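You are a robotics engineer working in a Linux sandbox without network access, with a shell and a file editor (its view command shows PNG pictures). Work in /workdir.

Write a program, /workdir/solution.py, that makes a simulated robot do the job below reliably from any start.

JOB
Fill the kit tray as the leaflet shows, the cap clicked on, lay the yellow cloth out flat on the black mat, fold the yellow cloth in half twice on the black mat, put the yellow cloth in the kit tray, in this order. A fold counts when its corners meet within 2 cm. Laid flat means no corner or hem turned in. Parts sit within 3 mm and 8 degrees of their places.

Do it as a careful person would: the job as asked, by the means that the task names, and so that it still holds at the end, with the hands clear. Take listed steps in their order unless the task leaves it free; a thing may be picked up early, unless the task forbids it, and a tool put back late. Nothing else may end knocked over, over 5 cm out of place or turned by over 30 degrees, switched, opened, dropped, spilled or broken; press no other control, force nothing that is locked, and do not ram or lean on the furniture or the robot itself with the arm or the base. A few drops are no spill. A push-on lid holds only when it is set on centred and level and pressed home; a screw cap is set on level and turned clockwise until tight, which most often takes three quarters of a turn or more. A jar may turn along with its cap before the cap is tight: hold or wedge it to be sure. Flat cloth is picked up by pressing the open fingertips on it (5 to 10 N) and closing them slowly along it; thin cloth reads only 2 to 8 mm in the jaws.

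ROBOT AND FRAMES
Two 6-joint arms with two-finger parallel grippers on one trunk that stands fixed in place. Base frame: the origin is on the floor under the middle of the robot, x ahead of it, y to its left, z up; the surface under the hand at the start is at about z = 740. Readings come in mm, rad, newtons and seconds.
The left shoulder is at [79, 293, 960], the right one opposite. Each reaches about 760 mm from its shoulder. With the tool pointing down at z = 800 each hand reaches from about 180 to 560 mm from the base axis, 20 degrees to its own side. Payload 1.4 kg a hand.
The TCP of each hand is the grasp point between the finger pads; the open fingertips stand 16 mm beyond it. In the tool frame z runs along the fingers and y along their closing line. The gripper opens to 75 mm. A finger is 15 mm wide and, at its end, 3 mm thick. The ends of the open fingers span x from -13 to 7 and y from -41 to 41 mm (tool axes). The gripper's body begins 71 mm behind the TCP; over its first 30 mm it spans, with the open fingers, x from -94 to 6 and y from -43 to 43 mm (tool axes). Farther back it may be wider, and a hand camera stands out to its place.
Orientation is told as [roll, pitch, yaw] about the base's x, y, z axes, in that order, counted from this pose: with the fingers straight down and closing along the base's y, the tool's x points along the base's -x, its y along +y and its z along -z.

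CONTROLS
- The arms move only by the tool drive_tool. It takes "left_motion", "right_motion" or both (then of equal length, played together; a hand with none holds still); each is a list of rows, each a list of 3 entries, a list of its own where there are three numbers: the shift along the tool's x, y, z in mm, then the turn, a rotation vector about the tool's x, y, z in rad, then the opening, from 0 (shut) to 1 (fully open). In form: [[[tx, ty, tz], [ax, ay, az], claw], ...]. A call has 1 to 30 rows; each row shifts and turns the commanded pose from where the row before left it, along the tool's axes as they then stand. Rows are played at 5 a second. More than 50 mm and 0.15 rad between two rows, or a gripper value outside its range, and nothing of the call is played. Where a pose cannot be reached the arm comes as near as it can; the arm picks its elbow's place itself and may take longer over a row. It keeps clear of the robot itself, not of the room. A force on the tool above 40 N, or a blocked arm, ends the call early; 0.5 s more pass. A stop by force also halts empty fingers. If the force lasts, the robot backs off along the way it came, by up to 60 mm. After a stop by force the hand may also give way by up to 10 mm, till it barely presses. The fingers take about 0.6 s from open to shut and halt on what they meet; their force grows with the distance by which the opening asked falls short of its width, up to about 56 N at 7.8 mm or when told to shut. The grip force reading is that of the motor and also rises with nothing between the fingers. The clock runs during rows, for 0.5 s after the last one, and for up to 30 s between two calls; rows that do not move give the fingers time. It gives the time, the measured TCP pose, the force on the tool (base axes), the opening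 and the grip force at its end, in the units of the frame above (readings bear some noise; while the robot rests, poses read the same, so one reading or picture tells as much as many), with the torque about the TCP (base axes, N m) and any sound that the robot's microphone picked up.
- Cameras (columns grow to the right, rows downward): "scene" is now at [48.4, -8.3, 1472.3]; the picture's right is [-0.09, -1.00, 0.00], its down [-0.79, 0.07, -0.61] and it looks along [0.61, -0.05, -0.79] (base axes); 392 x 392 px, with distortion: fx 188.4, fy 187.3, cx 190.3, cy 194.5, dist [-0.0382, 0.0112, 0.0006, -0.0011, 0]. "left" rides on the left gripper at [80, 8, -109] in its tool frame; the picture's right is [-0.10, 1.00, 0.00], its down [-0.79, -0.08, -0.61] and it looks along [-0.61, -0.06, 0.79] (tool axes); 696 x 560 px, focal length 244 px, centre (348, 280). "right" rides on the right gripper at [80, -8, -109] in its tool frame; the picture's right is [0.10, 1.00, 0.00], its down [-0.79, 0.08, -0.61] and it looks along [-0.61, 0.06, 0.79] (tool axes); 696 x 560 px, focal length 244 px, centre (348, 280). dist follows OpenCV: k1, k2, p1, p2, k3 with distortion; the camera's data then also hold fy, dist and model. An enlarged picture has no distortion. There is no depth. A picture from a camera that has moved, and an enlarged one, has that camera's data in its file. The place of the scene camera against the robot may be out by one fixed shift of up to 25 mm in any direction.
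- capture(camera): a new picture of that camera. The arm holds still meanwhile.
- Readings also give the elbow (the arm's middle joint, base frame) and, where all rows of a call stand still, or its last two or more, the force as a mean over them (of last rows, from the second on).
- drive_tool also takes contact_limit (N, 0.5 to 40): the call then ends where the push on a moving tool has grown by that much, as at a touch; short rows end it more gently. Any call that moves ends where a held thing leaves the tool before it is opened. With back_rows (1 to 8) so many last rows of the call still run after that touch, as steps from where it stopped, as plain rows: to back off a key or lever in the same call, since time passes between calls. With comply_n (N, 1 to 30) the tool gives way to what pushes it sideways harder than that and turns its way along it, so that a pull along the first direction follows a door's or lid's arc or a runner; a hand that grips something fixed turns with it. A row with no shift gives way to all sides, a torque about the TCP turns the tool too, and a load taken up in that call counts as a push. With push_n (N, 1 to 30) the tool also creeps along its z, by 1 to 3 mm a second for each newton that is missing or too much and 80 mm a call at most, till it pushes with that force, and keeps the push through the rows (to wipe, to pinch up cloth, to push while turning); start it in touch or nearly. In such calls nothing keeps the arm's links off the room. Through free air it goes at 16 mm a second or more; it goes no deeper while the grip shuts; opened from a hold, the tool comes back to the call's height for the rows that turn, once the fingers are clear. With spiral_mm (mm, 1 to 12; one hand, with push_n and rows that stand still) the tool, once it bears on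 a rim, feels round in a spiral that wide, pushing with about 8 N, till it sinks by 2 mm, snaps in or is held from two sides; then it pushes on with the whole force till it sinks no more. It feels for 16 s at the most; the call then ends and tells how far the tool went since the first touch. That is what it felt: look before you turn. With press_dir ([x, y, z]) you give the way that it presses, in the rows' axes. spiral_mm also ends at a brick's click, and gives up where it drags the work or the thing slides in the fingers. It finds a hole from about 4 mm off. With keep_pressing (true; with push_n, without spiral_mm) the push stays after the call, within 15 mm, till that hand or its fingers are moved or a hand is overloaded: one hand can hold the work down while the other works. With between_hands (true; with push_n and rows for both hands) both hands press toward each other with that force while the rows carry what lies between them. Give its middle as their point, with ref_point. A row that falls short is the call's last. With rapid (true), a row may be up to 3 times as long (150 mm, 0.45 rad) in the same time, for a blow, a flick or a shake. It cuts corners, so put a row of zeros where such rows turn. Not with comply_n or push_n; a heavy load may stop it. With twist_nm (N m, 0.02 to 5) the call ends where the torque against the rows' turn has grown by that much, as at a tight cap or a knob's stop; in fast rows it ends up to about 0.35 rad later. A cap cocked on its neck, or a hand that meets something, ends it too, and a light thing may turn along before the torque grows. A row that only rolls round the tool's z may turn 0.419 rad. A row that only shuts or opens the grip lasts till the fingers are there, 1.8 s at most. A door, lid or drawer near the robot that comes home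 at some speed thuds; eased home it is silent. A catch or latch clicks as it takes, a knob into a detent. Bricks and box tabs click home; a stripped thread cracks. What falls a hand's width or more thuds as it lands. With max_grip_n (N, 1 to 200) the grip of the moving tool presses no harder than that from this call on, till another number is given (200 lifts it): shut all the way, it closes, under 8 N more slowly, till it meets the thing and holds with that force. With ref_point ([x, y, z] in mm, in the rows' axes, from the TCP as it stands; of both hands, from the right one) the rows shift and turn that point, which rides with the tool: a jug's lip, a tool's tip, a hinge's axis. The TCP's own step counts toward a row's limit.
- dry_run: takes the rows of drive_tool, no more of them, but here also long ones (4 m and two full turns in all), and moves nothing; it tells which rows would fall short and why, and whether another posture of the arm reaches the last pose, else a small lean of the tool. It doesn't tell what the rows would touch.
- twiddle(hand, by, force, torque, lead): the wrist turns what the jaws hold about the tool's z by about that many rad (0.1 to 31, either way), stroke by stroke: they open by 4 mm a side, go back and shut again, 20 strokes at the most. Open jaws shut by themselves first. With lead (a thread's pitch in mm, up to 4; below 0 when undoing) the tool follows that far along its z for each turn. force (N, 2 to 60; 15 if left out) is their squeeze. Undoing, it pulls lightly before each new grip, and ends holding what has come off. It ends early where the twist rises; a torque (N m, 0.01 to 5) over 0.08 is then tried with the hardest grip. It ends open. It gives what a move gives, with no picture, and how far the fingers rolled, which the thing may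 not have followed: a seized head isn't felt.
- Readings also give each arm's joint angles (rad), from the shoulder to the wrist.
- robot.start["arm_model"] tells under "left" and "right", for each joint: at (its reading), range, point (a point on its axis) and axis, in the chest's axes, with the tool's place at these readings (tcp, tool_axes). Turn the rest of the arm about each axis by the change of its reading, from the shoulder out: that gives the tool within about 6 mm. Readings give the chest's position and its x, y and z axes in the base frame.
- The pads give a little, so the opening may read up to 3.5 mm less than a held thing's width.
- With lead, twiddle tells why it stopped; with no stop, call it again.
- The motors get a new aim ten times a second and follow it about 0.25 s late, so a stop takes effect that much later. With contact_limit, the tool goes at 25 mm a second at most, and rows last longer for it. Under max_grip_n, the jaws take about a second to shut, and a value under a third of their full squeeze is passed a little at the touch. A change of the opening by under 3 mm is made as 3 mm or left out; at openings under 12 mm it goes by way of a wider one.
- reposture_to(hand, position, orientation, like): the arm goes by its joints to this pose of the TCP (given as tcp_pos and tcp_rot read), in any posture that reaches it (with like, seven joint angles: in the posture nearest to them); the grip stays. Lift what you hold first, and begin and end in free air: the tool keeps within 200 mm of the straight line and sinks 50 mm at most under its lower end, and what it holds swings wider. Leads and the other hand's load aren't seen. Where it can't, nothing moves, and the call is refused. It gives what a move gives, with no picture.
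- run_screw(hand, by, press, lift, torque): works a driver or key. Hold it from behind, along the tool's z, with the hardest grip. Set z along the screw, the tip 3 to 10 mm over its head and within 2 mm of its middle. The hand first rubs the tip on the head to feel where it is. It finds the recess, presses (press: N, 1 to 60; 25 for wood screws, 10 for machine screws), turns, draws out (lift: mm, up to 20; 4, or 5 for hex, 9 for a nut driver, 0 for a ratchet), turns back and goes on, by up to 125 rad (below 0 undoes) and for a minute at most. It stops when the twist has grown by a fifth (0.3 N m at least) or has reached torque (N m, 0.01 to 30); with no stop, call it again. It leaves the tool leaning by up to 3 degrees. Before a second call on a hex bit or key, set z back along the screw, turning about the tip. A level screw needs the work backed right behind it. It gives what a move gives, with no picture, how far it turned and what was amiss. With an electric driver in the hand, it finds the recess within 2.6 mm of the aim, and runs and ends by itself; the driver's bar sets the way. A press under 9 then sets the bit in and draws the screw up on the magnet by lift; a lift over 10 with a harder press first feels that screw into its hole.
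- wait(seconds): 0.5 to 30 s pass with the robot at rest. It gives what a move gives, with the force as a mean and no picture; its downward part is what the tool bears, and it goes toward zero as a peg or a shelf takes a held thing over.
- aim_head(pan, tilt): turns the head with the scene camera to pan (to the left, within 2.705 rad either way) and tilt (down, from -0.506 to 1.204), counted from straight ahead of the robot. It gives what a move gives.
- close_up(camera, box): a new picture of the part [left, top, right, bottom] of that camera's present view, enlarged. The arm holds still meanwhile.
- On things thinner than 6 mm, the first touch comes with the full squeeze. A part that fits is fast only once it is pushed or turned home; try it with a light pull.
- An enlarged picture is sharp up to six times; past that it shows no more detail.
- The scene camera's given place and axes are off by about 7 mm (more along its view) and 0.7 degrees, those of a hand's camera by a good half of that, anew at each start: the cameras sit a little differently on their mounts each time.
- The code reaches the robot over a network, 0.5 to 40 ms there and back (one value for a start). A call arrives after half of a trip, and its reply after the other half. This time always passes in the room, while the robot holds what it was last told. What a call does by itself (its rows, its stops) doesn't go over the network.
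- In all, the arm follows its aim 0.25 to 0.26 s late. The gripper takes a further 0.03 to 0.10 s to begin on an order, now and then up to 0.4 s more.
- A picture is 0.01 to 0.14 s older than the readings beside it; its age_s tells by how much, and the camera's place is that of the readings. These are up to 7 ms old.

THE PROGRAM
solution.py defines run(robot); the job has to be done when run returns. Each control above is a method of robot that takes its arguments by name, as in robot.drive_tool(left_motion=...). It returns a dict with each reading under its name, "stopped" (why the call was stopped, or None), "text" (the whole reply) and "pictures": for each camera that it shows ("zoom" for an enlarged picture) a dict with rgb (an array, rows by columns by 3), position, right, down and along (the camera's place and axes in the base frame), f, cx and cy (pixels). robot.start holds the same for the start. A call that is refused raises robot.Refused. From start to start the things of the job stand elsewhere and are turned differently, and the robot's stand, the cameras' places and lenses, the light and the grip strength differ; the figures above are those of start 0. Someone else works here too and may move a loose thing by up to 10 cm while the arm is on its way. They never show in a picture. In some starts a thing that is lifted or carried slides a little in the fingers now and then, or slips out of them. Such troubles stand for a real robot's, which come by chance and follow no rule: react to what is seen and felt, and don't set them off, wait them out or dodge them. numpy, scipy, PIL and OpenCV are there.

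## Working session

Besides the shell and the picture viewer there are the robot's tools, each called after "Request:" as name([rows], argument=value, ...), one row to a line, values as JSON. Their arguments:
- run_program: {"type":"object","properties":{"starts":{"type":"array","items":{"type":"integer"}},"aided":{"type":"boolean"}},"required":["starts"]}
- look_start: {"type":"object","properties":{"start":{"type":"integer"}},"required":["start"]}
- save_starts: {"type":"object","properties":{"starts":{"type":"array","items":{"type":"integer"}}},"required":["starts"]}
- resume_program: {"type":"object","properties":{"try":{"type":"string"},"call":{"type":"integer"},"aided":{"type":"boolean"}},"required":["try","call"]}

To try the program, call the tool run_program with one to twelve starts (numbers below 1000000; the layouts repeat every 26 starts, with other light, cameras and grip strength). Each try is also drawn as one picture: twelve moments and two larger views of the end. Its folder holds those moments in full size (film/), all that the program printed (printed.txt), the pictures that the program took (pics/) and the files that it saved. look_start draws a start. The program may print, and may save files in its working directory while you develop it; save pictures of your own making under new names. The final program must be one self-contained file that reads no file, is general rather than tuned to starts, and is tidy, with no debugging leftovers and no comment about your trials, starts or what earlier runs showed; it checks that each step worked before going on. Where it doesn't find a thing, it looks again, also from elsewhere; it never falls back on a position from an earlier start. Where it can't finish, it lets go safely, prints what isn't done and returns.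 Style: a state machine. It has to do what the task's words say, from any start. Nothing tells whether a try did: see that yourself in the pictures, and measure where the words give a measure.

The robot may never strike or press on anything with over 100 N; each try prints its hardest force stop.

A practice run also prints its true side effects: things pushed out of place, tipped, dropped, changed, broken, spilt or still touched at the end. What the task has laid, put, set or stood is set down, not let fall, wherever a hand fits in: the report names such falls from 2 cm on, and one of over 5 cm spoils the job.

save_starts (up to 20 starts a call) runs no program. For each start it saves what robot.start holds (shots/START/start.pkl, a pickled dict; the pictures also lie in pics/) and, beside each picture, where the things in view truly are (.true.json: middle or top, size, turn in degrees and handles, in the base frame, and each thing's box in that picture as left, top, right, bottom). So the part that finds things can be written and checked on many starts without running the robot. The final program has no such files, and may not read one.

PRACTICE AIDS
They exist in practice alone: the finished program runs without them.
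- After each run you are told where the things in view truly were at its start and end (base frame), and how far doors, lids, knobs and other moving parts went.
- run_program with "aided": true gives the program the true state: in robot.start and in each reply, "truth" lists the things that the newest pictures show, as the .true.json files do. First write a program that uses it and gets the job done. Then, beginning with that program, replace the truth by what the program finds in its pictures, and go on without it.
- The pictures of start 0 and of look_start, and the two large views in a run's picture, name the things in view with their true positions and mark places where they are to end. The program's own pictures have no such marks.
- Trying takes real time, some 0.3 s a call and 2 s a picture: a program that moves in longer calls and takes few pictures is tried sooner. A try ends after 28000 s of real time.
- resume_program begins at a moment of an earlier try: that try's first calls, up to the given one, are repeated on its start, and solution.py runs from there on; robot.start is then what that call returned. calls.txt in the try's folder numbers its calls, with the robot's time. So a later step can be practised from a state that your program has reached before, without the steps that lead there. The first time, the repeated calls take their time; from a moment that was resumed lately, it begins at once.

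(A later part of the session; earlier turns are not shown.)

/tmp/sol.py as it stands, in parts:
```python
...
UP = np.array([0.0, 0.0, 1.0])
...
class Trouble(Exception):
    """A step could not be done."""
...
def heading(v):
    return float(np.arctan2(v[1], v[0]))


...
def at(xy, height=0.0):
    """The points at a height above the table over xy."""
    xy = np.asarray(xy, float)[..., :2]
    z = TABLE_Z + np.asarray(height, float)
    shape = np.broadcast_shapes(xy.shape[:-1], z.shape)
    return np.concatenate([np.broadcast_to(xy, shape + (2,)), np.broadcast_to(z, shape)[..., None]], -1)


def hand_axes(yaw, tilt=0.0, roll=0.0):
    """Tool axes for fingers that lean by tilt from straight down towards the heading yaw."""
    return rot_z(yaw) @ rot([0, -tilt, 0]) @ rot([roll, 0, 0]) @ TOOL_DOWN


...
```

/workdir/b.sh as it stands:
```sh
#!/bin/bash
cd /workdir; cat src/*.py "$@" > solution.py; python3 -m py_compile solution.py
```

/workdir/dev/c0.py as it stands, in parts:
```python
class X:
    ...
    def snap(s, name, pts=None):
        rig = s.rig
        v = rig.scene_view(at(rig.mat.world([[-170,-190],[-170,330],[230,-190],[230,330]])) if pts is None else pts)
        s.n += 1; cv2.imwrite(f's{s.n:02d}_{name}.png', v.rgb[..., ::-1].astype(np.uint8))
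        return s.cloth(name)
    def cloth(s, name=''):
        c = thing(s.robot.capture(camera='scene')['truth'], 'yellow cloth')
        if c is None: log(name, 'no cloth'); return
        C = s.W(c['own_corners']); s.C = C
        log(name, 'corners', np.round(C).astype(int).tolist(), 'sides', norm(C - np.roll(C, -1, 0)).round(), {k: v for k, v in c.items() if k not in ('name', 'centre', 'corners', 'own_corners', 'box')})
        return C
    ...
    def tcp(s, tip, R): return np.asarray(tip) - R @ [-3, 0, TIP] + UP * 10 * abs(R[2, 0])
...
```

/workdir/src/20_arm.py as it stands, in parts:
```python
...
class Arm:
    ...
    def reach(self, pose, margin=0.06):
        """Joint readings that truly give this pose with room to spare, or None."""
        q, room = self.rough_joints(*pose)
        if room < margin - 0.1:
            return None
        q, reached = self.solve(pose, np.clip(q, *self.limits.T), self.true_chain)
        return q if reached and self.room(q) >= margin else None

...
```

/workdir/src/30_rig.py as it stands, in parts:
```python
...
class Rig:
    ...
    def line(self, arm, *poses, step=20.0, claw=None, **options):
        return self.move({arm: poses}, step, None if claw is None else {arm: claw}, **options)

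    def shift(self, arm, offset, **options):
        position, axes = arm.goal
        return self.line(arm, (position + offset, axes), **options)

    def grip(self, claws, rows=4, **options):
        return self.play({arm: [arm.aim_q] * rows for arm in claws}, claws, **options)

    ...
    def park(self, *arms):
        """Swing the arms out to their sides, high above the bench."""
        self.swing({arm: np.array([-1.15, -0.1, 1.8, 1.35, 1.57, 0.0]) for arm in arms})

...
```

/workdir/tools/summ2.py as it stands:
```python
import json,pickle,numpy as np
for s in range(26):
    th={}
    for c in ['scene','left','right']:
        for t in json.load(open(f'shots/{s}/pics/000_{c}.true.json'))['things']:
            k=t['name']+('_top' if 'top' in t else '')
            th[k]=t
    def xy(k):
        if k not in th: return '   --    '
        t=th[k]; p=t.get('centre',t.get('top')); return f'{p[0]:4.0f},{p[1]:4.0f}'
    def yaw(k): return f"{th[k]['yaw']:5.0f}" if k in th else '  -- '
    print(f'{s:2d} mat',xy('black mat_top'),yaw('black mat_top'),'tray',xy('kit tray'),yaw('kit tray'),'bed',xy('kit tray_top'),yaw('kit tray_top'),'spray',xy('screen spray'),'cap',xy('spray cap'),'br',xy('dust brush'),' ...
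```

```bash
cd /workdir; cat src/20_arm.py
```

```text
# ---------------------------------------------------------------- one arm

class Arm:
    """An arm's kinematics, with the errors of its readings as they are learnt from pictures."""

    # Joint offsets, give of the joints under the hand's weight, the arm's mount, the camera's mount.
    USUAL = np.r_[np.zeros(6), 0, 0.02, 0.03, 0.11, 0.11, 0, np.zeros(12)]
    SPREAD = np.r_[0.015, 0.015, 0.025, 0.05, 0.03, 0.07, 1e-4, 0.015, 0.02, 0.04, 0.05, 0.03,
                   20, 20, 8, 0.015, 0.02, 0.02, 5, 4, 5, 0.008, 0.008, 0.008]
    PLAY = np.r_[[0.8] * 3, [0.002] * 3]

    def __init__(self, name, start):
        model = start["arm_model"][name]
        self.name, self.side = name, 1 if name == "left" else -1
        self.joints = [i for i, axis in enumerate(model["axis"]) if any(axis)]
        chest = np.array(start["chest position"], float)
        self.axis = unit(np.array(model["axis"])[self.joints])
        self.point = np.array(model["point"])[self.joints] + chest
        self.home = np.array(model["at"])[self.joints]
        self.limits = np.array(model["range"])[self.joints]
        self.rest = (np.array(model["tcp"]) + chest, Rotation.from_matrix(np.array(model["tool_axes"]).T).as_matrix())
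        self.base = self.point[0, :2]
        self.measure_links()
        self.error = self.USUAL.copy()
        self.doubt = np.diag(self.SPREAD ** 2)
        self.sightings, self.tip_rays = [], None
        self.q = self.home.copy()
        self.update(start)
        view = View(start["pictures"][name])
        position, axes = self.reading
        self.mount = (axes.T @ (view.position - position), axes.T @ view.axes)
        self.aim = self.command = self.reading
        self.aim_q = self.q.copy()
        self.claw = self.gap / FULL_GAP

    def measure_links(self):
        position, tool = self.rest
        wrist = self.point[5] + self.axis[5] * ((self.point[4] - self.point[5]) @ self.axis[5])
        self.wrist = (wrist - position) @ tool
        self.lengths = norm(np.diff(np.vstack([self.point[1:4], wrist]), axis=0))
        self.home_angles = self.link_angles(position, tool)[0]
        nudged = [self.link_angles(*self.chain(q)[:2])[0] for q in self.home + 0.05 * np.eye(6)]
        self.senses = np.sign(np.diag(wrap(nudged - self.home_angles)))

    def update(self, reply):
        name = self.name
        axes = Rotation.from_euler("xyz", reply[name + "_tcp_rot"]).as_matrix() @ TOOL_DOWN
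        self.reading = (np.array(reply[name + "_tcp_pos"], float), axes)
        self.q = self.solve(self.reading, np.array(reply[name + "_joint angles"])[self.joints], self.chain)[0]
        self.gap = float(reply[name + "_finger_gap"])
        self.force = np.array(reply[name + "_contact_force"], float)

    def chain(self, q):
        """TCP, tool axes, joint axes and joint points as the robot itself reckons them."""
        turn, shift = np.eye(3), np.zeros(3)
        axes, points = np.empty((6, 3)), np.empty((6, 3))
        for i, angle in enumerate(q - self.home):
            axes[i], points[i] = turn @ self.axis[i], turn @ self.point[i] + shift
            turn = turn @ rot(self.axis[i] * angle)
            shift = points[i] - turn @ self.point[i]
        return turn @ self.rest[0] + shift, turn @ self.rest[1], axes, points

    def levers(self, q):
        position, tool, axes, points = self.chain(q)
        arms = (position + tool @ [-25, 0, -130] - points) / 1000
        return axes[:, 1] * arms[:, 0] - axes[:, 0] * arms[:, 1]

    def true_chain(self, q):
        """The same in the world, where they truly are."""
        e = self.error
        position, tool, axes, points = self.chain(q + e[:6] + e[6:12] * self.levers(q))
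        turn, pivot = rot(e[15:18]), self.point[0]
        return (turn @ (position - pivot) + pivot + e[12:15], turn @ tool, axes @ turn.T,
                (points - pivot) @ turn.T + pivot + e[12:15])

    def solve(self, pose, q, chain):
        """Joint angles near q for a pose, and whether they reach it."""
        weight = np.array([1, 1, 1, 200, 200, 200.0])
        for _ in range(25):
            position, tool, axes, points = chain(q)
            miss = twist_between((position, tool), pose) * weight
            if np.abs(miss).max() < 0.05:
                return q, True
            slope = np.vstack([np.cross(axes, position - points).T, axes.T]) * weight[:, None]
            step = np.linalg.solve(slope.T @ slope + 20 * np.eye(6), slope.T @ miss)
            moved = np.clip(q + step / max(1, np.abs(step).max() / 0.5), *self.limits.T)
            if np.abs(moved - q).max() < 2e-4:
                return moved, np.abs(miss).max() < 0.3
            q = moved
        return q, False

    def link_angles(self, position, tool):
        """The angles that the links make for any number of poses, and whether the arm is long enough."""
        wrist = position + tool @ self.wrist - self.point[0]
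        azimuth = np.arctan2(wrist[..., 1], wrist[..., 0])
        out = np.stack([np.cos(azimuth), np.sin(azimuth), 0 * azimuth], -1)
        across = np.cross(UP, out)
        fingers = tool[..., 2]
        bend = np.sum(fingers * across, -1)
        hand = unit(fingers - bend[..., None] * across)
        hinge = np.cross(across, hand)
        upper, fore, palm = self.lengths
        span = wrist - palm * hand + self.point[0] - self.point[1, 2] * UP
        span = np.sum((span - np.r_[self.base, 0]) * out, -1) - norm(self.point[1, :2] - self.base), span[..., 2]
        cosine = (span[0] ** 2 + span[1] ** 2 - upper ** 2 - fore ** 2) / (2 * upper * fore)
        elbow = np.arccos(np.clip(cosine, -1, 1))
        shoulder = np.arctan2(*span) - np.arctan2(fore * np.sin(elbow), upper + fore * np.cos(elbow))
        pitch = np.arctan2(np.sum(hand * out, -1), hand[..., 2]) - shoulder - elbow
        roll = np.arctan2(-np.sum(hinge * tool[..., 1], -1), np.sum(hinge * tool[..., 0], -1))
        return np.stack([azimuth, shoulder, elbow, pitch, np.arcsin(np.clip(bend, -1, 1)), roll], -1), np.abs(cosine) < 1

    def rough_joints(self, position, tool):
        """Joint readings, to a degree or so, for any number of true poses, and the room that they leave."""
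        turn = rot(self.error[15:18])
        position = (position - self.point[0] - self.error[12:15]) @ turn + self.point[0]
        angles, within = self.link_angles(position, turn.T @ tool)
        q = self.home + self.senses * wrap(angles - self.home_angles) - self.error[:6]
        return q, np.where(within, self.room(q), -1.0)

    def reach(self, pose, margin=0.06):
        """Joint readings that truly give this pose with room to spare, or None."""
        q, room = self.rough_joints(*pose)
        if room < margin - 0.1:
            return None
        q, reached = self.solve(pose, np.clip(q, *self.limits.T), self.true_chain)
        return q if reached and self.room(q) >= margin else None

    def room(self, q):
        """How far the joints are from their ends, and the elbow from being stretched."""
        ends = np.minimum(q - self.limits[:, 0], self.limits[:, 1] - q)
        return np.minimum(ends.min(-1), q[..., 2] - 0.3)

    @property
    def pose(self):
        return self.true_chain(self.q)[:2]

    @property
    def goal(self):
        """Where the hand was last sent."""
        return self.true_chain(self.aim_q)[:2]

    @property
    def camera_mount(self):
        return shifted(self.mount, self.error[18:])

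    def camera(self, pose):
        position, axes = self.camera_mount
        return pose[0] + pose[1] @ position, pose[1] @ axes

    def joints_in(self, view):
        """The joint readings at which a picture of this hand's camera was taken."""
        axes = view.axes @ self.mount[1].T
        return self.solve((view.position - axes @ self.mount[0], axes), self.q, self.chain)[0]

    def camera_slope(self, q):
        """The camera's pose, and how it changes with each of the errors."""
        position, tool, axes, points = self.true_chain(q)
        camera = self.camera((position, tool))
        joints = np.vstack([np.cross(axes, camera[0] - points).T, axes.T])
        base = np.eye(6)
        base[:3, 3:] = np.cross(np.eye(3), camera[0] - points[0]).T
        return camera, np.hstack([joints, joints * self.levers(q), base, np.kron(np.eye(2), tool)])

    def slack(self, q):
        """About how far, as an angle, the camera may be from where it is reckoned."""
        slope = self.camera_slope(q)[1]
        spread = np.sqrt(np.diag(slope @ self.doubt @ slope.T) + self.PLAY ** 2)
        return max(norm(spread[:3]) / 300, norm(spread[3:]))

    def learn(self, q, camera, information):
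        play = np.diag(self.PLAY ** 2)
        self.sightings.append((q, camera, np.linalg.solve(np.eye(6) + information @ play, information)))
        self.refit()

    def refit(self):
        for _ in range(3):
            normal = np.diag(self.SPREAD ** -2.0)
            pull = normal @ (self.USUAL - self.error)
            for q, camera, information in self.sightings:
                reckoned, slope = self.camera_slope(q)
                miss = twist_between(reckoned, camera)
                weighted = slope.T @ information / (1 + miss @ information @ miss / 30)
                normal, pull = normal + weighted @ slope, pull + weighted @ miss
            if self.tip_rays is not None:
                miss = self.tip_misfit(self.error[18:])
                slope = np.zeros((len(miss), len(self.error)))
                slope[:, 18:] = np.array([(self.tip_misfit(self.error[18:] + d) - miss) / 1e-4
                                          for d in np.eye(6) * 1e-4]).T
                normal, pull = normal + slope.T @ slope, pull - slope.T @ miss
            self.doubt = np.linalg.inv(normal)
            self.error = self.error + self.doubt @ pull

    def tip_directions(self, twist):
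        """Where the open fingertips' near corners lie for a camera that sits off its mount by twist."""
        position, axes = shifted(self.mount, twist)
        local = (np.array([[6.0, -38.7, TIP], [6.0, 38.7, TIP]]) - position) @ axes
        return local[:, :2] / local[:, 2:]

    def tip_misfit(self, twist):
        return (self.tip_directions(twist) - self.tip_rays).ravel() / 0.001

    def fingers(self, gap):
        """Corner points, in the tool's axes, of the two fingers and of the gripper's body."""
        finger = np.array([[6, 0, TIP], [6, 3, TIP], [-13, 0, TIP], [-13, 3, TIP],
                           [8, 0, -62], [8, 20, -62], [-50, 0, -62], [-50, 20, -62]]) + [0, gap / 2, 0]
        body = np.array(list(itertools.product([8, -94], [-58, 58], [-62, -135])), float)
        return finger, finger * [1, -1, 1], body

    def outline(self, pose, gap=FULL_GAP):
        """Points on the fingers, the gripper's body and the camera, in the world."""
        camera = self.mount[0] + np.array(list(itertools.product([-22, 22], repeat=3)))
        return pose[0] + np.vstack(self.fingers(gap) + (camera,)) @ pose[1].T

    def hulls(self):
        """Point sets whose convex hulls cover the whole arm as it stands."""
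        position, tool, _, points = self.true_chain(self.q)
        cube = np.array(list(itertools.product([-1, 1], repeat=3)), float)
        hulls = [position + part @ tool.T for part in self.fingers(self.gap)]
        mount = position + tool @ [-10, 0, -125]
        links = [(points[0], points[1], 50), (points[1], points[2], 42), (points[2], points[3], 50),
                 (points[3], points[4], 42), (points[4], position + tool @ [-44, 0, -100], 32),
                 (mount, position + tool @ self.mount[0], 20)]
        return hulls + [np.vstack([a + cube * size, b + cube * size]) for a, b, size in links]
```

```bash
cd /workdir; cat src/30_rig.py
```

```text
# ---------------------------------------------------------------- both arms and the cameras

class Rig:
    """Moves the arms to true poses and takes pictures whose camera poses are true."""

    def __init__(self, robot):
        self.robot = robot
        self.arms = [Arm(name, robot.start) for name in HANDS]
        self.left, self.right = self.arms
        self.reply = robot.start
        self.mat = None
        self.scene = robot.start["pictures"]["scene"]
        self.scene_error = np.zeros(6)

    def other(self, arm):
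        return self.right if arm is self.left else self.left

    def heard(self, reply):
        self.reply = reply
        for arm in self.arms:
            arm.update(reply)
        return reply

    def play(self, paths, claws=None, **options):
        """Drive along paths of joint readings of equal length; True if the call ran to its end."""
        count = len(next(iter(paths.values())))
        for first in range(0, count, 30):
            motions = {}
            for arm, path in paths.items():
                claw = np.broadcast_to((claws or {}).get(arm, arm.claw), count)
                motions[arm.name + "_motion"] = self.rows(arm, path[first:first + 30], claw[first:first + 30])
            reply = self.heard(self.robot.drive_tool(**motions, **options))
            if reply["stopped"] or "push_n" in options or "comply_n" in options:
                for arm in paths:
                    self.rest_here(arm)
            if reply["stopped"]:
                return False
        return True

    @staticmethod
    def rest_here(arm):
        arm.aim = arm.command = arm.reading
        arm.aim_q = arm.q.copy()

    @staticmethod
    def rows(arm, path, claws):
        """Rows for drive_tool; the command keeps the lead on the aim that it has been given."""
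        lead, rows = twist_between(arm.aim, arm.command), []
        for q, claw in zip(path, claws):
            arm.aim, arm.aim_q = arm.chain(q)[:2], q
            (position, axes), arm.command = arm.command, shifted(arm.aim, lead)
            arm.claw = float(np.clip(claw, 0, 1))
            rows.append([(axes.T @ (arm.command[0] - position)).tolist(),
                         rotvec(axes.T @ arm.command[1]).tolist(), arm.claw])
        return rows

    @staticmethod
    def joint_path(arm, poses):
        path = []
        for pose in poses:
            q = arm.reach(pose, -0.02)
            if q is None:
                raise Trouble(f"the {arm.name} hand cannot reach {np.round(pose[0])}")
            path.append(q)
        return path

    def move(self, goals, step=20.0, claws=None, **options):
        """Move hands in straight lines through their lists of poses, in step with each other."""
        poses = {arm: [] for arm in goals}
        starts = {arm: arm.goal for arm in goals}
        for ends in zip(*goals.values()):
            twists = {arm: twist_between(starts[arm], end) for arm, end in zip(goals, ends)}
            count = max(max(norm(t[:3]) / step, norm(t[3:]) / min(0.13, step / 150)) for t in twists.values())
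            count = max(int(np.ceil(count)), 1)
            for arm, end in zip(goals, ends):
                poses[arm] += [shifted(starts[arm], twists[arm] * (i + 1) / count) for i in range(count)]
                starts[arm] = end
        return self.play({arm: self.joint_path(arm, poses[arm]) for arm in goals}, claws, **options)

    def line(self, arm, *poses, step=20.0, claw=None, **options):
        return self.move({arm: poses}, step, None if claw is None else {arm: claw}, **options)

    def shift(self, arm, offset, **options):
        position, axes = arm.goal
        return self.line(arm, (position + offset, axes), **options)

    def grip(self, claws, rows=4, **options):
        return self.play({arm: [arm.aim_q] * rows for arm in claws}, claws, **options)

    def settle(self, *arms, within=0.6):
        """Lead the commands on until friction no longer keeps the hands off their aims."""
        for _ in range(5):
            misses = {arm: twist_between(arm.reading, arm.aim) for arm in arms}
            motions = {}
            for arm, miss in misses.items():
                if norm(miss[:3]) > within or norm(miss[3:]) > within / 60:
                    miss = miss / max(1, norm(miss[:3]) / 25, norm(miss[3:]) / 0.1)
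                    (position, axes), arm.command = arm.command, shifted(arm.command, miss)
                    motions[arm.name + "_motion"] = [[(axes.T @ miss[:3]).tolist(), (axes.T @ miss[3:]).tolist(),
                                                      arm.claw]]
            if not motions:
                return
            if self.heard(self.robot.drive_tool(**motions))["stopped"]:
                for arm in arms:
                    self.rest_here(arm)
                return

    def swing_path(self, arm, start, end, step):
        """A path by the joints that sinks no lower than the line between its ends."""
        heights = [arm.true_chain(q)[0][2] for q in (start, end)]
        for count in itertools.count(1):
            path = [start + (end - start) * i / count for i in range(count + 1)]
            poses = [arm.chain(q)[:2] for q in path]
            twists = np.array([twist_between(a, b) for a, b in zip(poses, poses[1:])])
            if norm(twists[:, :3]).max() < step and norm(twists[:, 3:]).max() < 0.125:
                break
        for i in range(1, count):
            position, axes = arm.true_chain(path[i])[:2]
            lack = heights[0] + (heights[1] - heights[0]) * i / count - position[2]
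            raised = arm.reach((position + UP * lack, axes), -0.02) if lack > 0 else None
            path[i] = path[i] if raised is None else raised
        return path[1:]

    def swing(self, goals, step=40.0, claws=None):
        """Take hands through free air to joint readings."""
        paths = {arm: self.swing_path(arm, arm.aim_q, q, step) for arm, q in goals.items()}
        count = max(map(len, paths.values()))
        if not self.play({arm: path + path[-1:] * (count - len(path)) for arm, path in paths.items()}, claws):
            raise Trouble("an arm was stopped on its way: " + str(self.reply["stopped"]))

    def park(self, *arms):
        """Swing the arms out to their sides, high above the bench."""
        self.swing({arm: np.array([-1.15, -0.1, 1.8, 1.35, 1.57, 0.0]) for arm in arms})

    def hand_view(self, arm, box=None, learn=True):
        if box is None:
            view = View(self.robot.capture(camera=arm.name)["pictures"][arm.name])
        else:
            view = View(self.robot.close_up(camera=arm.name, box=[int(v) for v in box])["pictures"]["zoom"])
        q = arm.joints_in(view)
        view.hand = arm.true_chain(q)[:2]
        view.position, view.axes = arm.camera(view.hand)
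        for part in arm.fingers(arm.gap):
            view.hide(view.hand[0] + part @ view.hand[1].T, view.f * 0.012)
        if learn and self.learn_from(arm, q, view):
            view.hand = arm.true_chain(q)[:2]
            view.position, view.axes = arm.camera(view.hand)
        return view

    def learn_from(self, arm, q, view):
        """Improve the arm's calibration by the mat's edges in a picture."""
        slack = 2 * arm.slack(q)
        guesses = [None]
        if slack > 0.05:
            guesses += [np.r_[0, 0, 0, turn] for turn in np.vstack([np.eye(3), -np.eye(3)]) * slack / 3]
        fits = [fit_to_mat(view, self.mat, min(slack, 0.08), guess) for guess in guesses]
        camera, information, counts = max(fits, key=lambda fit: fit[2].sum())
        enough = np.sum(counts >= 10) >= 3 and counts.sum() >= 80 if slack > 0.05 else counts.sum() >= 25
        if enough:
            arm.learn(q, camera, information)
        return enough

    def aim_head(self, xy):
        offset = at(xy) - self.scene["position"]
        self.heard(self.robot.aim_head(pan=heading(offset), tilt=float(np.arctan2(-offset[2], norm(offset[:2])))))
        self.scene = self.robot.capture(camera="scene")["pictures"]["scene"]

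    def scene_view(self, points=None):
        """An undistorted picture of the scene camera, enlarged round these points."""
        whole = View(self.scene)
        size = np.array(whole.gray.shape[::-1])
        box = np.r_[0, 0, size]
        if points is not None:
            pixels = whole.project(points, shifted((whole.position, whole.axes), self.scene_error))
            half = np.clip(np.ptp(pixels, axis=0).max() / 2 + 2, size.min() / 12, size.min() / 2)
            middle = np.clip((pixels.min(0) + pixels.max(0)) / 2, half, size - half)
            box = np.r_[middle - half, middle + half]
        view = View(self.robot.close_up(camera="scene", box=[int(round(v)) for v in box])["pictures"]["zoom"])
        view.position, view.axes = shifted((view.position, view.axes), self.scene_error)
        for arm in self.arms:
            for hull in arm.hulls():
                view.hide(hull)
        view.hide(self.shelf(12))
        return view

    def shelf(self, margin=0):
        """Corners of the beam that carries the two arms."""
        shift = np.mean([arm.error[12:15] for arm in self.arms], 0)
        top = self.left.point[0, 2] - 20
        return shift + np.array(list(itertools.product([-120, 160 + margin], [-420, 420], [top - 60, top])))

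    def locate_mat(self):
        """Find the mat with the scene camera and calibrate that camera on it."""
        for spot in ([430, 0], [430, 250], [430, -250]):
            self.aim_head(spot)
            self.mat = find_mat(self.scene_view(at(Frame(spot, 0).world(box_corners([330, 560])))))
            if self.mat is None:
                continue
            self.aim_head(self.mat.world([80, 60]))
            view = self.scene_view(at(self.mat.world(box_corners(MAT_HALF + 50))))
            camera, _, counts = fit_to_mat(view, self.mat, 0.02)
            if np.sum(counts >= 10) >= 3:
                self.scene_error = twist_between((view.position, view.axes), camera)
                return
        raise Trouble("the black mat was not found")

    def survey_poses(self, arm, count):
        """Joint readings, as unlike as can be, from which the hand's camera sees much of the mat."""
        generator = np.random.default_rng(0)
        outline = at(polygon_samples(self.mat.world(box_corners(MAT_HALF)), 8)[0])
        candidates = []
        for _ in range(4000):
            xy = arm.base + generator.uniform(230, 620) * towards(
                heading(self.mat.xy - arm.base) + generator.uniform(-0.9, 0.9))
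            yaw = heading(xy - arm.base) + generator.uniform(-1.4, 1.4)
            pose = (at(xy, generator.uniform(150, 300)),
                    hand_axes(yaw, generator.uniform(-0.3, 0.8), generator.uniform(-0.45, 0.45)))
            position, axes = arm.camera(pose)
            local = (outline - position) @ axes
            u, v = (local[:, :2] / np.maximum(local[:, 2:], 1)).T
            seen = (np.abs(u) < 1.25) & (v > -1.0) & (v < np.where(np.abs(u) < 0.6, 0.0, 0.3))
            hand = arm.outline(pose)
            if (seen.reshape(4, -1).sum(1).min() < 3 or seen.sum() < 22 or hand[:, 2].min() < TABLE_Z + 130
                    or hand[:, 0].min() < 190 or self.mat.local(hand)[:, 0].max() > 300):
                continue
            q = arm.reach(pose, 0.15)
            if q is not None:
                candidates.append((q, arm.camera_slope(q)[1] / arm.PLAY[:, None]))
            if len(candidates) >= 90:
                break
        normal, chosen = np.linalg.inv(arm.doubt), []
        while candidates and len(chosen) < count:
            gains = [np.linalg.slogdet(normal + slope.T @ slope)[1] for _, slope in candidates]
            q, slope = candidates.pop(int(np.argmax(gains)))
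            normal = normal + slope.T @ slope
            chosen.append(q)
        return chosen

    def locate_fingers(self, arm):
        """Learn how the camera sits on the hand from the fingertips, held up before the room's walls."""
        brightest = 0
        for swing, wrist in itertools.product((0.0, 0.4, -0.5, -1.0), (0.2, -0.3)):
            self.swing({arm: np.array([swing, -0.3, 1.9, wrist, 1.57, 0.0])}, claws={arm: 1.0})
            view = self.hand_view(arm, [248, 190, 448, 350], learn=False)
            brightest = np.maximum(brightest, view.gray)
            arm.tip_rays = fingertip_rays(brightest, view, arm.tip_directions(np.zeros(6)))
            if arm.tip_rays is not None:
                return arm.refit()
        raise Trouble(f"the {arm.name} camera does not show its fingertips")

    def calibrate(self, arm):
        """Look at the mat from several postures; gives the pictures, with their true camera poses."""
        poses, views = self.survey_poses(arm, 7), []
        while poses:
            q = poses.pop(int(np.argmin([np.abs(q - arm.aim_q).max() for q in poses])))
            self.swing({arm: q})
            views.append((arm.q.copy(), self.hand_view(arm)))
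        if len(arm.sightings) < 4:
            raise Trouble(f"the {arm.name} camera does not show the mat")
        for q, view in views:
            view.position, view.axes = arm.camera(arm.true_chain(q)[:2])
            view.position, view.axes = fit_to_mat(view, self.mat, 0.01)[0]
        return [view for _, view in views]


def fingertip_rays(gray, view, expected):
    """Directions, in the camera's axes, of the two fingertips where they stand before a light ground."""
    gray = cv2.GaussianBlur(gray, (0, 0), 1.0)
    dark, light = np.percentile(gray[-len(gray) // 5:], 10), np.percentile(gray, 75)
    shade = np.clip((gray - dark) / (light - dark) * 2.5 - 0.4, 0, 1)
    size = int(0.04 * view.f)
    half = size // 2
    v, u = np.mgrid[-5 * size:5 * size + 1, -3 * size:3 * size + 1]
    rays = []
    for side, ray in zip((-1, 1), expected):
        # A fingertip is the point of a long dark wedge that leans inwards.
        across, near = u * side, np.maximum(np.abs(u), np.abs(v)) <= size
        finger = (v > 2) & (across > 0.05 * v - 3) & (across < 0.5 * v)
        ground = near & ((v < -3) | (across < -0.3 * v - size / 3) | (across > v + size / 3))
        kernel = ground / ground.sum() - finger / finger.sum() - (finger & near) / (finger & near).sum()
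        score = cv2.filter2D(shade, -1, kernel.astype(np.float32))
        score[:, np.abs((np.arange(gray.shape[1]) - view.centre[0]) / view.f - ray[0]) > 0.1] = 0
        score[:size] = score[-size:] = 0
        row, column = np.unravel_index(score.argmax(), score.shape)
        if score[row, column] < 0.75:
            return None
        patch = shade[row - half:row + half, column - half:column + half] < 0.5
        labels = ndimage.label(patch)[0]
        rows, columns = np.nonzero(patch & (labels == labels[-1, half + side * half // 4]))
        if len(rows) == 0 or rows.min() == 0:
            return None
        point = rows < rows.min() + 0.008 * view.f
        tip = np.array([column + columns[point].mean(), row + rows.min() - 0.5]) - half
        rays.append((tip - view.centre) / view.f)
    spread = np.abs(np.diff(rays - expected, axis=0))
    return np.array(rays) if (spread < [0.07, 0.02]).all() else None
```

```bash
cd /workdir; cat dev/dbg.py dev/e2.py dev/c0.py dev/c1.py; cat tools/mont.py tools/v2.py
```

```text
import pickle, time, os
np.set_printoptions(linewidth=200, suppress=True, precision=2)
_LOG = []
def log(*a):
    with open('log.txt', 'a') as f:
        print(*a, file=f)
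def save_state(rig, name, **extra):
    pickle.dump(dict(arms=[dict(a.__dict__) for a in rig.arms], mat=(rig.mat.xy, rig.mat.yaw), scene=rig.scene, scene_error=rig.scene_error, **extra), open(name, 'wb'))
def load_state(robot, name):
    d = pickle.load(open(name, 'rb')); rig = Rig.__new__(Rig); rig.robot = robot; rig.arms = []
    for a in d['arms']:
        arm = Arm.__new__(Arm); arm.__dict__.update(a); arm.measure_links(); rig.arms.append(arm)
    rig.left, rig.right = rig.arms; rig.mat = Frame(*d['mat']); rig.scene = d['scene']; rig.scene_error = d['scene_error']; rig.reply = robot.start
    return rig, d
def vdump(v):
    d = dict(v.__dict__); d['rgb'] = v.rgb.astype(np.uint8); d.pop('gray'); d = {k: x for k, x in d.items() if k in ('rgb','f','centre','position','axes','hidden','hand')}
    return d
def vload(d):
    v = View.__new__(View); v.__dict__.update(d); v.rgb = v.rgb.astype(np.float32); v.gray = v.rgb.mean(2); return v
def truth_frame(rig, truth):
    m = [t for t in truth if t['name'] == 'black mat'][0]
    F = Frame(m['top'][:2], np.radians(m['yaw'] + 90))
    return lambda p: np.concatenate([rig.mat.world(F.local(np.array(p, float))), np.array(p, float)[..., 2:]], -1)
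def thing(truth, name, key='centre'):
    return next((t for t in truth if t['name'] == name and key in t), None)
def run(robot):
    t=time.time();rig=Rig(robot)
    rig.park(*rig.arms)
    rig.locate_mat()
    log('mat',rig.mat.xy,np.degrees(rig.mat.yaw),rig.scene_error,time.time()-t)
    views=[]
    for arm in rig.arms:
        rig.locate_fingers(arm)
        views+=rig.calibrate(arm)
        e=arm.error
        log(arm.name,len(arm.sightings),'off',np.degrees(e[:6]),'sag',e[6:12],'base',e[12:15],np.degrees(e[15:18]),'cam',e[18:21],np.degrees(e[21:]),time.time()-t)
        if arm.tip_rays is not None: log('  tips',arm.tip_misfit(e[18:]))
        log('  res',np.array([norm(twist_between(arm.camera_slope(q)[0],c)[:3]) for q,c,i in arm.sightings]))
        rig.park(arm)
    views.insert(0,rig.scene_view(at(rig.mat.world([[-200,-300],[-200,520],[380,-300],[380,520]]))))
    save_state(rig,'state.pkl',views=[vdump(v) for v in views])
class X:
    def __init__(s, robot, state):
        s.robot = robot; s.rig, s.d = load_state(robot, state); s.rig.heard(robot.start)
        for a in s.rig.arms:
            if norm(a.aim[0] - a.reading[0]) > 12: s.rig.rest_here(a)
        s.T = robot.capture(camera='scene')['truth']; s.W = truth_frame(s.rig, s.T); s.n = 0
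    def snap(s, name, pts=None):
        rig = s.rig
        v = rig.scene_view(at(rig.mat.world([[-170,-190],[-170,330],[230,-190],[230,330]])) if pts is None else pts)
        s.n += 1; cv2.imwrite(f's{s.n:02d}_{name}.png', v.rgb[..., ::-1].astype(np.uint8))
        return s.cloth(name)
    def cloth(s, name=''):
        c = thing(s.robot.capture(camera='scene')['truth'], 'yellow cloth')
        if c is None: log(name, 'no cloth'); return
        C = s.W(c['own_corners']); s.C = C
        log(name, 'corners', np.round(C).astype(int).tolist(), 'sides', norm(C - np.roll(C, -1, 0)).round(), {k: v for k, v in c.items() if k not in ('name', 'centre', 'corners', 'own_corners', 'box')})
        return C
    def hsnap(s, arm, name):
        v = s.rig.hand_view(arm, learn=False); s.n += 1; cv2.imwrite(f's{s.n:02d}_{name}.png', v.rgb[..., ::-1].astype(np.uint8))
    def tcp(s, tip, R): return np.asarray(tip) - R @ [-3, 0, TIP] + UP * 10 * abs(R[2, 0])
    def over(s, arm, xy, R, h, claw=None):
        q = arm.reach((s.tcp(at(xy, h), R), R)); assert q is not None, 'unreachable'
        s.rig.swing({arm: q}, claws=None if claw is None else {arm: claw})
    def pinch(s, arm, xy, R, opening=30, push=6, rows=8, h=0):
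        rig = s.rig
        rig.line(arm, (s.tcp(at(xy, h + 12), R), R), claw=opening / 75); rig.settle(arm)
        pd = (R.T @ -UP).tolist()
        rig.line(arm, (s.tcp(at(xy, h + 3), R), R), step=4)
        rig.play({arm: [arm.aim_q] * 5}, push_n=push, press_dir=pd)
        log(' pressed tip', arm.pose[0] + arm.pose[1] @ [-3, 0, TIP], 'want', xy, arm.force, rig.reply['stopped'], rig.reply['text'].split('head pan')[-1][20:])
        rig.play({arm: [arm.aim_q] * rows}, {arm: np.linspace(opening / 75, 0, rows + 1)[1:]}, push_n=push, press_dir=pd)
        log(' closed', arm.gap, arm.pose[0] + arm.pose[1] @ [-3, 0, TIP], arm.force, rig.reply[arm.name + '_finger_force'], rig.reply['stopped'])
    def cap_away(s):
        rig = s.rig; a = rig.right; p = s.W(thing(s.T, 'spray cap')['centre'])[:2]; R = hand_axes(heading(p - a.base), .2)
        s.over(a, p, R, 130); rig.line(a, (at(p, 45), R)); rig.settle(a); rig.line(a, (at(p, 21), R), step=10); rig.settle(a)
        rig.grip({a: 0}, 6, max_grip_n=15); log('cap gap', a.gap); rig.shift(a, UP * 100)
        p = rig.mat.world([-60, -300]); R = hand_axes(0, .2); s.over(a, p, R, 100); rig.line(a, (at(p, 21), R), step=10); rig.grip({a: .6}, 4, max_grip_n=200); rig.shift(a, UP * 120); rig.park(a)
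def run(robot):
    x = X(robot, '/workdir/runs/009_start14/state.pkl'); rig = x.rig; a = rig.left
    x.cap_away(); C = x.cloth('start')
    c = C[3, :2]; mid = x.W(thing(x.T, 'yellow cloth')['centre'])[:2]; d = unit(mid - c); p = c + d * 20
    R = hand_axes(heading(d) - np.pi / 2)
    x.over(a, p, R, 100, claw=.4)
    x.pinch(a, p, R)
    rig.shift(a, UP * 40, step=10)
    rig.line(a, (at([400, 100], 200), hand_axes(-.5,.3)))
    rig.line(a, (at([460, -60], 400), hand_axes(-.7, 1.2))); x.snap('lift400'); x.hsnap(a, 'lift400'); log(a.gap, rig.reply['stopped'])
    b = rig.right; x.over(b, [300,-330], hand_axes(.9,.8), 200); x.hsnap(b,'side')
    rig.grip({a:0},10); x.hsnap(b,'side2'); x.cloth('hang'); rig.park(b)
    rig.line(a, (at([520, -210], 350), hand_axes(-.8, 1.2))); x.cloth('touch'); rig.line(a, (at([420, -80], 130), hand_axes(-.7, .5))); x.snap('half'); rig.line(a,(at([300, 30], 30), hand_axes(-.7, .1))); x.snap('laid')
    rig.grip({a: .6}); rig.shift(a, UP * 100); rig.park(a); x.snap('end')
    save_state(rig, 'state.pkl')
import sys,glob,cv2,numpy as np
# usage: mont.py out cols height files...
out,cols,H=sys.argv[1],int(sys.argv[2]),int(sys.argv[3]);ims=[]
for f in sys.argv[4:]:
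    im=cv2.imread(f);im=cv2.resize(im,(round(im.shape[1]*H/im.shape[0]),H),interpolation=cv2.INTER_AREA if im.shape[0]>H else cv2.INTER_CUBIC)
    cv2.putText(im,'/'.join(f.split('/')[-1:])[:-4],(4,14),0,.45,(0,0,255),1,cv2.LINE_AA);ims.append(im)
rows=[np.hstack(ims[i:i+cols]) for i in range(0,len(ims),cols)];W=max(r.shape[1] for r in rows)
cv2.imwrite(out,np.vstack([np.pad(r,((0,0),(0,W-r.shape[1]),(0,0))) for r in rows]))
import sys; sys.path.insert(0,'/workdir')
exec(open('/workdir/solution.py').read())
d=pickle.load(open(sys.argv[1],'rb'));mat=Frame(*d['mat']);ims=[]
for v in [d['views'][i] for i in map(int,sys.argv[2:])]:
    v=vload(v);im=v.rgb.astype(np.uint8).copy()
    k=700/im.shape[0];im=cv2.resize(im,None,fx=k,fy=k,interpolation=cv2.INTER_CUBIC)
    c,_=cv2.findContours(cv2.resize(v.hidden,im.shape[1::-1]),cv2.RETR_LIST,cv2.CHAIN_APPROX_SIMPLE);cv2.drawContours(im,c,-1,(0,255,255),1)
    cv2.polylines(im,[np.int32(((v.project(at(mat.world(box_corners(MAT_HALF))))+.5)*k-.5)*16)],True,(255,0,0),1,cv2.LINE_AA,4);ims.append(im)
cv2.imwrite('/workdir/view/a.png',np.hstack(ims)[...,::-1])
```

View /workdir/start0/pics/000_scene.png

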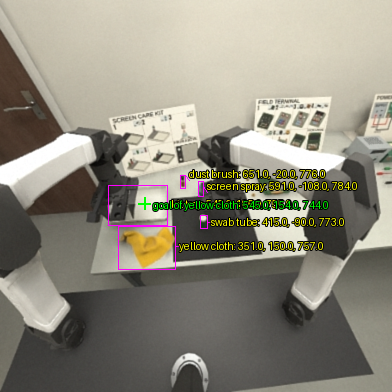

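```bash
cd /workdir; ls runs; ls runs/011_start14; cat runs/011_start14/log.txt; python3 - <<'E'
import json
d=json.load(open('shots/14/pics/000_scene.true.json'))
for t in (d if isinstance(d,list) else d.get('things',d)): print(t)
E
```

```text
002_start1
004_start20
005_start20
006_start12
006_start14
007_start14
008_start16
008_start17
009_start14
009_start16
010_start14
011_start14
calls.txt
film
film.png
log.txt
pics
printed.txt
s01_lift400.png
s02_lift400.png
s03_side.png
s04_side2.png
solution.py
cap gap 24.4
start corners [[318, 321, 741], [366, 243, 741], [447, 195, 757], [276, 179, 741]] sides [ 92.  96. 172. 148.] {'top_z': 803.0, 'lies_open': 0.3}
 pressed tip [296.9  185.82 742.95] want [293.89 187.94] [-1.   0.5  8.3] None 3]
 closed 2.5 [297.16 186.32 742.96] [-0.4  0.6 10.7] 20.5 None
lift400 corners [[479, -47, 898], [517, -100, 835], [416, -50, 972], [464, -79, 1114]] sides [ 91. 177. 153. 219.] {'top_z': 1153.0, 'lies_open': 0.16}
2.5 None
hang corners [[480, -45, 900], [517, -89, 835], [416, -39, 972], [464, -79, 1115]] sides [ 87. 177. 156. 218.] {'top_z': 1153.0, 'lies_open': 0.16}
{'name': 'screen spray', 'centre': [640.0, -219.0, 784.0], 'size': [32.0, 32.0, 87.0], 'yaw': -47.0, 'tilt': 0, 'foot_top_z': [740.0, 827.0], 'box': [241, 136, 252, 154]}
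{'name': 'dust brush', 'centre': [585.0, -173.0, 776.0], 'size': [23.0, 23.0, 72.0], 'yaw': 101.0, 'tilt': 0, 'foot_top_z': [740.0, 812.0], 'box': [232, 148, 241, 162]}
{'name': 'swab tube', 'centre': [591.0, -88.0, 773.0], 'size': [27.0, 27.0, 66.0], 'yaw': 122.0, 'tilt': 0, 'foot_top_z': [740.0, 806.0], 'box': [212, 145, 220, 160]}
{'name': 'spray cap', 'centre': [489.0, -113.0, 753.0], 'size': [25.0, 25.0, 26.0], 'yaw': 57.0, 'tilt': 0, 'foot_top_z': [740.0, 765.0], 'box': [218, 172, 225, 181]}
{'name': 'yellow cloth', 'centre': [362.0, 198.0, 759.0], 'corners': [[278.0, 156.0, 741.0], [425.0, 96.0, 750.0], [449.0, 172.0, 757.0], [322.0, 302.0, 756.0]], 'top_z': 803.0, 'own_corners': [[320.0, 298.0, 741.0], [368.0, 220.0, 741.0], [449.0, 172.0, 757.0], [278.0, 156.0, 741.0]], 'lies_open': 0.3, 'box': [107, 181, 169, 224]}
{'name': 'black mat', 'top': [422.0, -135.0, 740.0], 'size': [350.0, 310.0], 'yaw': -90.0}
{'name': 'kit tray', 'top': [545.0, 154.0, 744.0], 'size': [178.0, 180.0], 'yaw': -90.0}
{'name': 'kit tray', 'centre': [545.0, 185.0, 755.0], 'size': [250.0, 190.0, 30.0], 'yaw': -90.0, 'tilt': 0, 'foot_top_z': [740.0, 770.0], 'box': [113, 141, 181, 183]}
{'name': 'thumb nut', 'centre': [555.0, -355.0, 745.0], 'size': [16.0, 16.0, 11.0], 'yaw': -90.0, 'tilt': 0, 'foot_top_z': [740.0, 751.0]}
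{'name': 'thumb nut', 'centre': [607.0, -355.0, 745.0], 'size': [16.0, 16.0, 11.0], 'yaw': -90.0, 'tilt': 0, 'foot_top_z': [740.0, 751.0]}
{'name': 'face plate', 'centre': [635.0, -470.0, 755.0], 'size': [131.0, 175.0, 7.0], 'yaw': -90.0, 'tilt': 0, 'foot_top_z': [752.0, 759.0], 'box': [285, 137, 323, 171]}
{'name': 'panel rest', 'centre': [635.0, -470.0, 746.0], 'size': [124.0, 130.0, 12.0], 'yaw': -90.0, 'tilt': 0, 'foot_top_z': [740.0, 752.0], 'box': [286, 144, 318, 167]}
```

```bash
cd /workdir; python3 tools/mont.py view/a.png 2 480 runs/011_start14/s0*.png; cat runs/011_start14/calls.txt | tail -50 | cut -c1-150; python3 tools/summ2.py
```

```text
34 46.5 s capture
35 48.1 s drive_tool
36 48.1 s capture
37 49.7 s drive_tool
38 49.7 s capture
39 51.3 s drive_tool
40 51.3 s capture
41 56.2 s drive_tool
42 56.3 s capture
43 60.9 s drive_tool
44 62.6 s drive_tool
45 63.4 s drive_tool
46 64.1 s drive_tool
47 64.8 s drive_tool
48 65.6 s drive_tool
49 66.3 s drive_tool
50 67.4 s drive_tool
51 68.2 s drive_tool
52 68.9 s drive_tool
53 69.7 s drive_tool
54 74.8 s drive_tool
55 76.3 s drive_tool
56 79.1 s drive_tool
57 81.6 s drive_tool
58 83.2 s drive_tool
59 84.9 s drive_tool
60 87.5 s drive_tool
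61 87.5 s capture
62 91.6 s drive_tool
63 93.2 s drive_tool
64 93.9 s drive_tool
65 94.7 s drive_tool
66 95.4 s drive_tool
67 96.1 s drive_tool
68 96.9 s drive_tool
69 98.0 s drive_tool
70 99.6 s drive_tool
71 106.7 s drive_tool
72 108.0 s drive_tool
73 110.6 s drive_tool
74 113.9 s drive_tool
75 114.0 s close_up
76 114.0 s capture
77 114.0 s capture
78 118.5 s drive_tool
79 118.5 s capture
80 121.1 s drive_tool
81 121.1 s capture
82 121.1 s capture
83 125.5 s drive_tool
 0 mat  422,-135   -90 tray  545, 185   -90 bed  545, 154   -90 spray  591,-108 cap  590,-185 br  651, -20 tube  415, -90 cloth  351, 150 [0, 0, 0, 0]
 1 mat  372,  65   -90 tray  495, 385   -90 bed  495, 354   -90 spray  452,  51 cap  372, 131 br  631, -18 tube  613,  40 cloth  282, 377 [0, 0, 0, 0]
 2 mat  372,  65   -90 tray  495, 385   -90 bed  495, 354   -90 spray  503, -20 cap  642, 245 br  385, 134 tube  582,  75 cloth  288, 305 [0, 0, 0, 0]
 3 mat  344,-182  -135 tray  658, -43  -135 bed  636, -64  -135 spray  361,-264 cap  584,-208 br  406,-421 tube  492,-264 cloth  455,  75 [0, 0, 0, 0]
 4 mat  422, 115   -90 tray  545, 435   -90 bed    --       --  spray  440, 189 cap  448,  21 br  627, -40 tube  621, 192 cloth  371, 444 [0, 0, 0, 0]
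 5 mat  344,-182  -135 tray  658, -43  -135 bed  636, -64  -135 spray  467,-119 cap  350,-273 br  565,-352 tube  385,-169 cloth  519,  65 [0, 0, 0, 0]
 6 mat  344,-182  -135 tray    --       --  bed  636, -64  -135 spray  464,-125 cap  466,-377 br  565,-274 tube  428,-235 cloth  474,  61 [0, 0, 0, 0]
 7 mat  372,-185   -90 tray  495, 135   -90 bed  495, 104   -90 spray  343, -36 cap  638,-266 br  458,-394 tube  561,-321 cloth  308,  97 [0, 0, 0, 0]
 8 mat  422,-235   -90 tray  545,  85   -90 bed  545,  54   -90 spray  649,-218 cap  413, -80 br  503,-259 tube  568, -77 cloth  354,  11 [0, 0, 0, 0]
 9 mat  422,-135   -90 tray  545, 185   -90 bed  545, 154   -90 spray  596, -28 cap  510, -74 br  672, -98 tube  549,-305 cloth  358,  97 [0, 0, 0, 0]
10 mat  422,-135   -90 tray  545, 185   -90 bed  545, 154   -90 spray  612,-236 cap  590, -52 br  691,  91 tube  460, -78 cloth  352, 194 [0, 0, 0, 0]
11 mat  422,-135   -90 tray  545, 185   -90 bed  545, 154   -90 spray  557,   0 cap  399,-179 br  659,-265 tube  398,-110 cloth  337, 180 [0, 0, 0, 0]
12 mat  422,-135   -90 tray  545, 185   -90 bed  545, 154   -90 spray  649,-163 cap  415,-130 br  632, -79 tube  649,   9 cloth  341, 195 [0, 0, 0, 0]
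13 mat  344,-111  -135 tray    --       --  bed  636,   6  -135 spray  407, -13 cap  453,-243 br  551,-151 tube  470,-336 cloth  464, 111 [0, 0, 0, 0]
14 mat  422,-135   -90 tray  545, 185   -90 bed  545, 154   -90 spray  640,-219 cap  489,-113 br  585,-173 tube  591, -88 cloth  362, 198 [0, 0, 0, 0]
15 mat  372, -85   -90 tray  495, 235   -90 bed  495, 204   -90 spray  360, -13 cap  474,-149 br  390,-101 tube  649, -10 cloth  292, 273 [0, 0, 0, 0]
16 mat  309,-146  -135 tray  622,  -7  -135 bed  600, -29  -135 spray  545,-217 cap  406,-228 br  352,-346 tube  483,-255 cloth  486, 100 [0, 0, 0, 0]
17 mat  372, 215   -90 tray  495, 535   -90 bed  495, 504   -90 spray  667, 347 cap  569, 325 br  595, 169 tube  460,  -7 cloth  308, 519 [0, 0, 0, 0]
18 mat  344,-111  -135 tray    --       --  bed  636,   6  -135 spray  479,-299 cap  525,-182 br  386,-147 tube  579,-287 cloth  452, 117 [0, 0, 0, 0]
19 mat  344,-111  -135 tray    --       --  bed  609,  10    59 spray  473,-170 cap  494,-330 br  483,-234 tube  318,-202 cloth  518, 171 [0, 0, 0, 0]
20 mat  472, -85   -90 tray  595, 235   -90 bed  595, 204   -90 spray  780,-170 cap  488,-102 br  500,-166 tube  599,-218 cloth  424, 134 [0, 0, 0, 0]
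21 mat  422,-135   -90 tray  545, 185   -90 bed  545, 154   -90 spray  654,-137 cap  543, -65 br  660,-256 tube  410,-267 cloth  335, 211 [0, 0, 0, 0]
22 mat  372,-185   -90 tray  495, 135   -90 bed  495, 104   -90 spray  590,-242 cap  349,-139 br  560,-101 tube  423,-211 cloth  325,  54 [0, 0, 0, 0]
23 mat  472,-185   -90 tray  595, 135   -90 bed  595, 104   -90 spray  567,-277 cap  529,-403 br  495,-146 tube  615, -99 cloth  413, 120 [0, 0, 0, 0]
24 mat  380,-146  -135 tray    --       --  bed  671, -29  -135 spray  571,-262 cap  506,-132 br  436,-269 tube  456,-412 cloth  504,  69 [0, 0, 0, 0]
25 mat  344,-111  -135 tray  599, -35    46 bed  620, -12    46 spray  405, -93 cap  625,-222 br  409,-242 tube  396,-345 cloth  490, 186 [0, 0, 0, 0]
```

View /workdir/view/a.png

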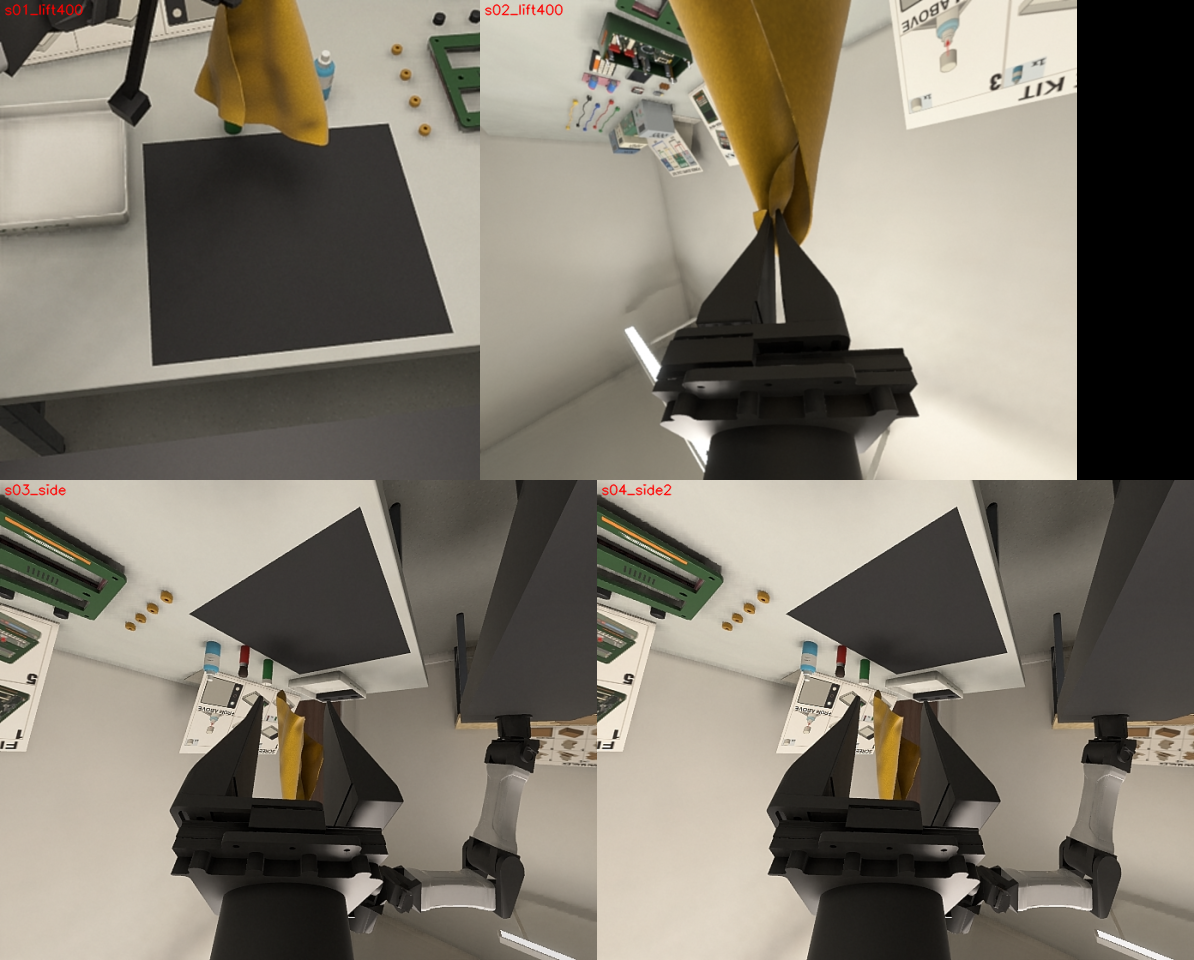

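```bash
cd /workdir; python3 - <<'E'
import pickle,numpy as np
d=pickle.load(open('shots/14/start.pkl','rb'))
m=d['arm_model']['left']; print(m['range']); print(m['at'])
E
cat >> dev/c0.py <<'E'
    def axes(s, arm, tips, yaw=None, spread=0.0, margin=.08):
        """least tilt that reaches all tips (3D); yaw fixed within spread, or radial"""
        tips = np.atleast_2d(tips); base = heading(tips.mean(0)[:2] - arm.base); best = None
        for tilt in np.arange(0, 1.3, .1):
            for dy in sorted(np.arange(-spread, spread + .01, .1), key=abs):
                y = (base if yaw is None else yaw) + dy
                R = hand_axes(y, tilt)
                if all(arm.reach((s.tcp(t, R), R), margin) is not None for t in tips): return R
        raise Trouble('no axes')
    def go(s, arm, tips, step=20, **kw):
        s.rig.line(arm, *[(s.tcp(t, R), R) for t in tips for R in [s.axes(arm, t, spread=.3)]], step=step, **kw)
E
cat > dev/c1.py <<'E'
def run(robot):
    x = X(robot, '/workdir/runs/009_start14/state.pkl'); rig = x.rig; a = rig.left; a.claw = 0
    x.cloth('hang')
    x.go(a, [at([500, -170], 330)]); x.cloth('touch')
    x.go(a, [at([420, -80], 150)]); x.snap('half'); x.go(a, [at([330, 0], 40), at([300, 20], 8)]); x.snap('laid')
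    rig.grip({a: .5}); rig.shift(a, UP * 100); rig.park(a); x.snap('end')
E
./b.sh dev/dbg.py dev/c0.py dev/c1.py
```

```text
[[-2.58309, 3.01942], [-1.53589, 2.05949], [0.0, 0.0], [0.03491, 3.05433], [-1.53589, 1.53589], [0.03491, 3.10669], [-2.05949, 2.05949]]
[0.33301, 0.30578, 0.0, 1.52385, 1.30655, 1.57848, 0.33301]
```

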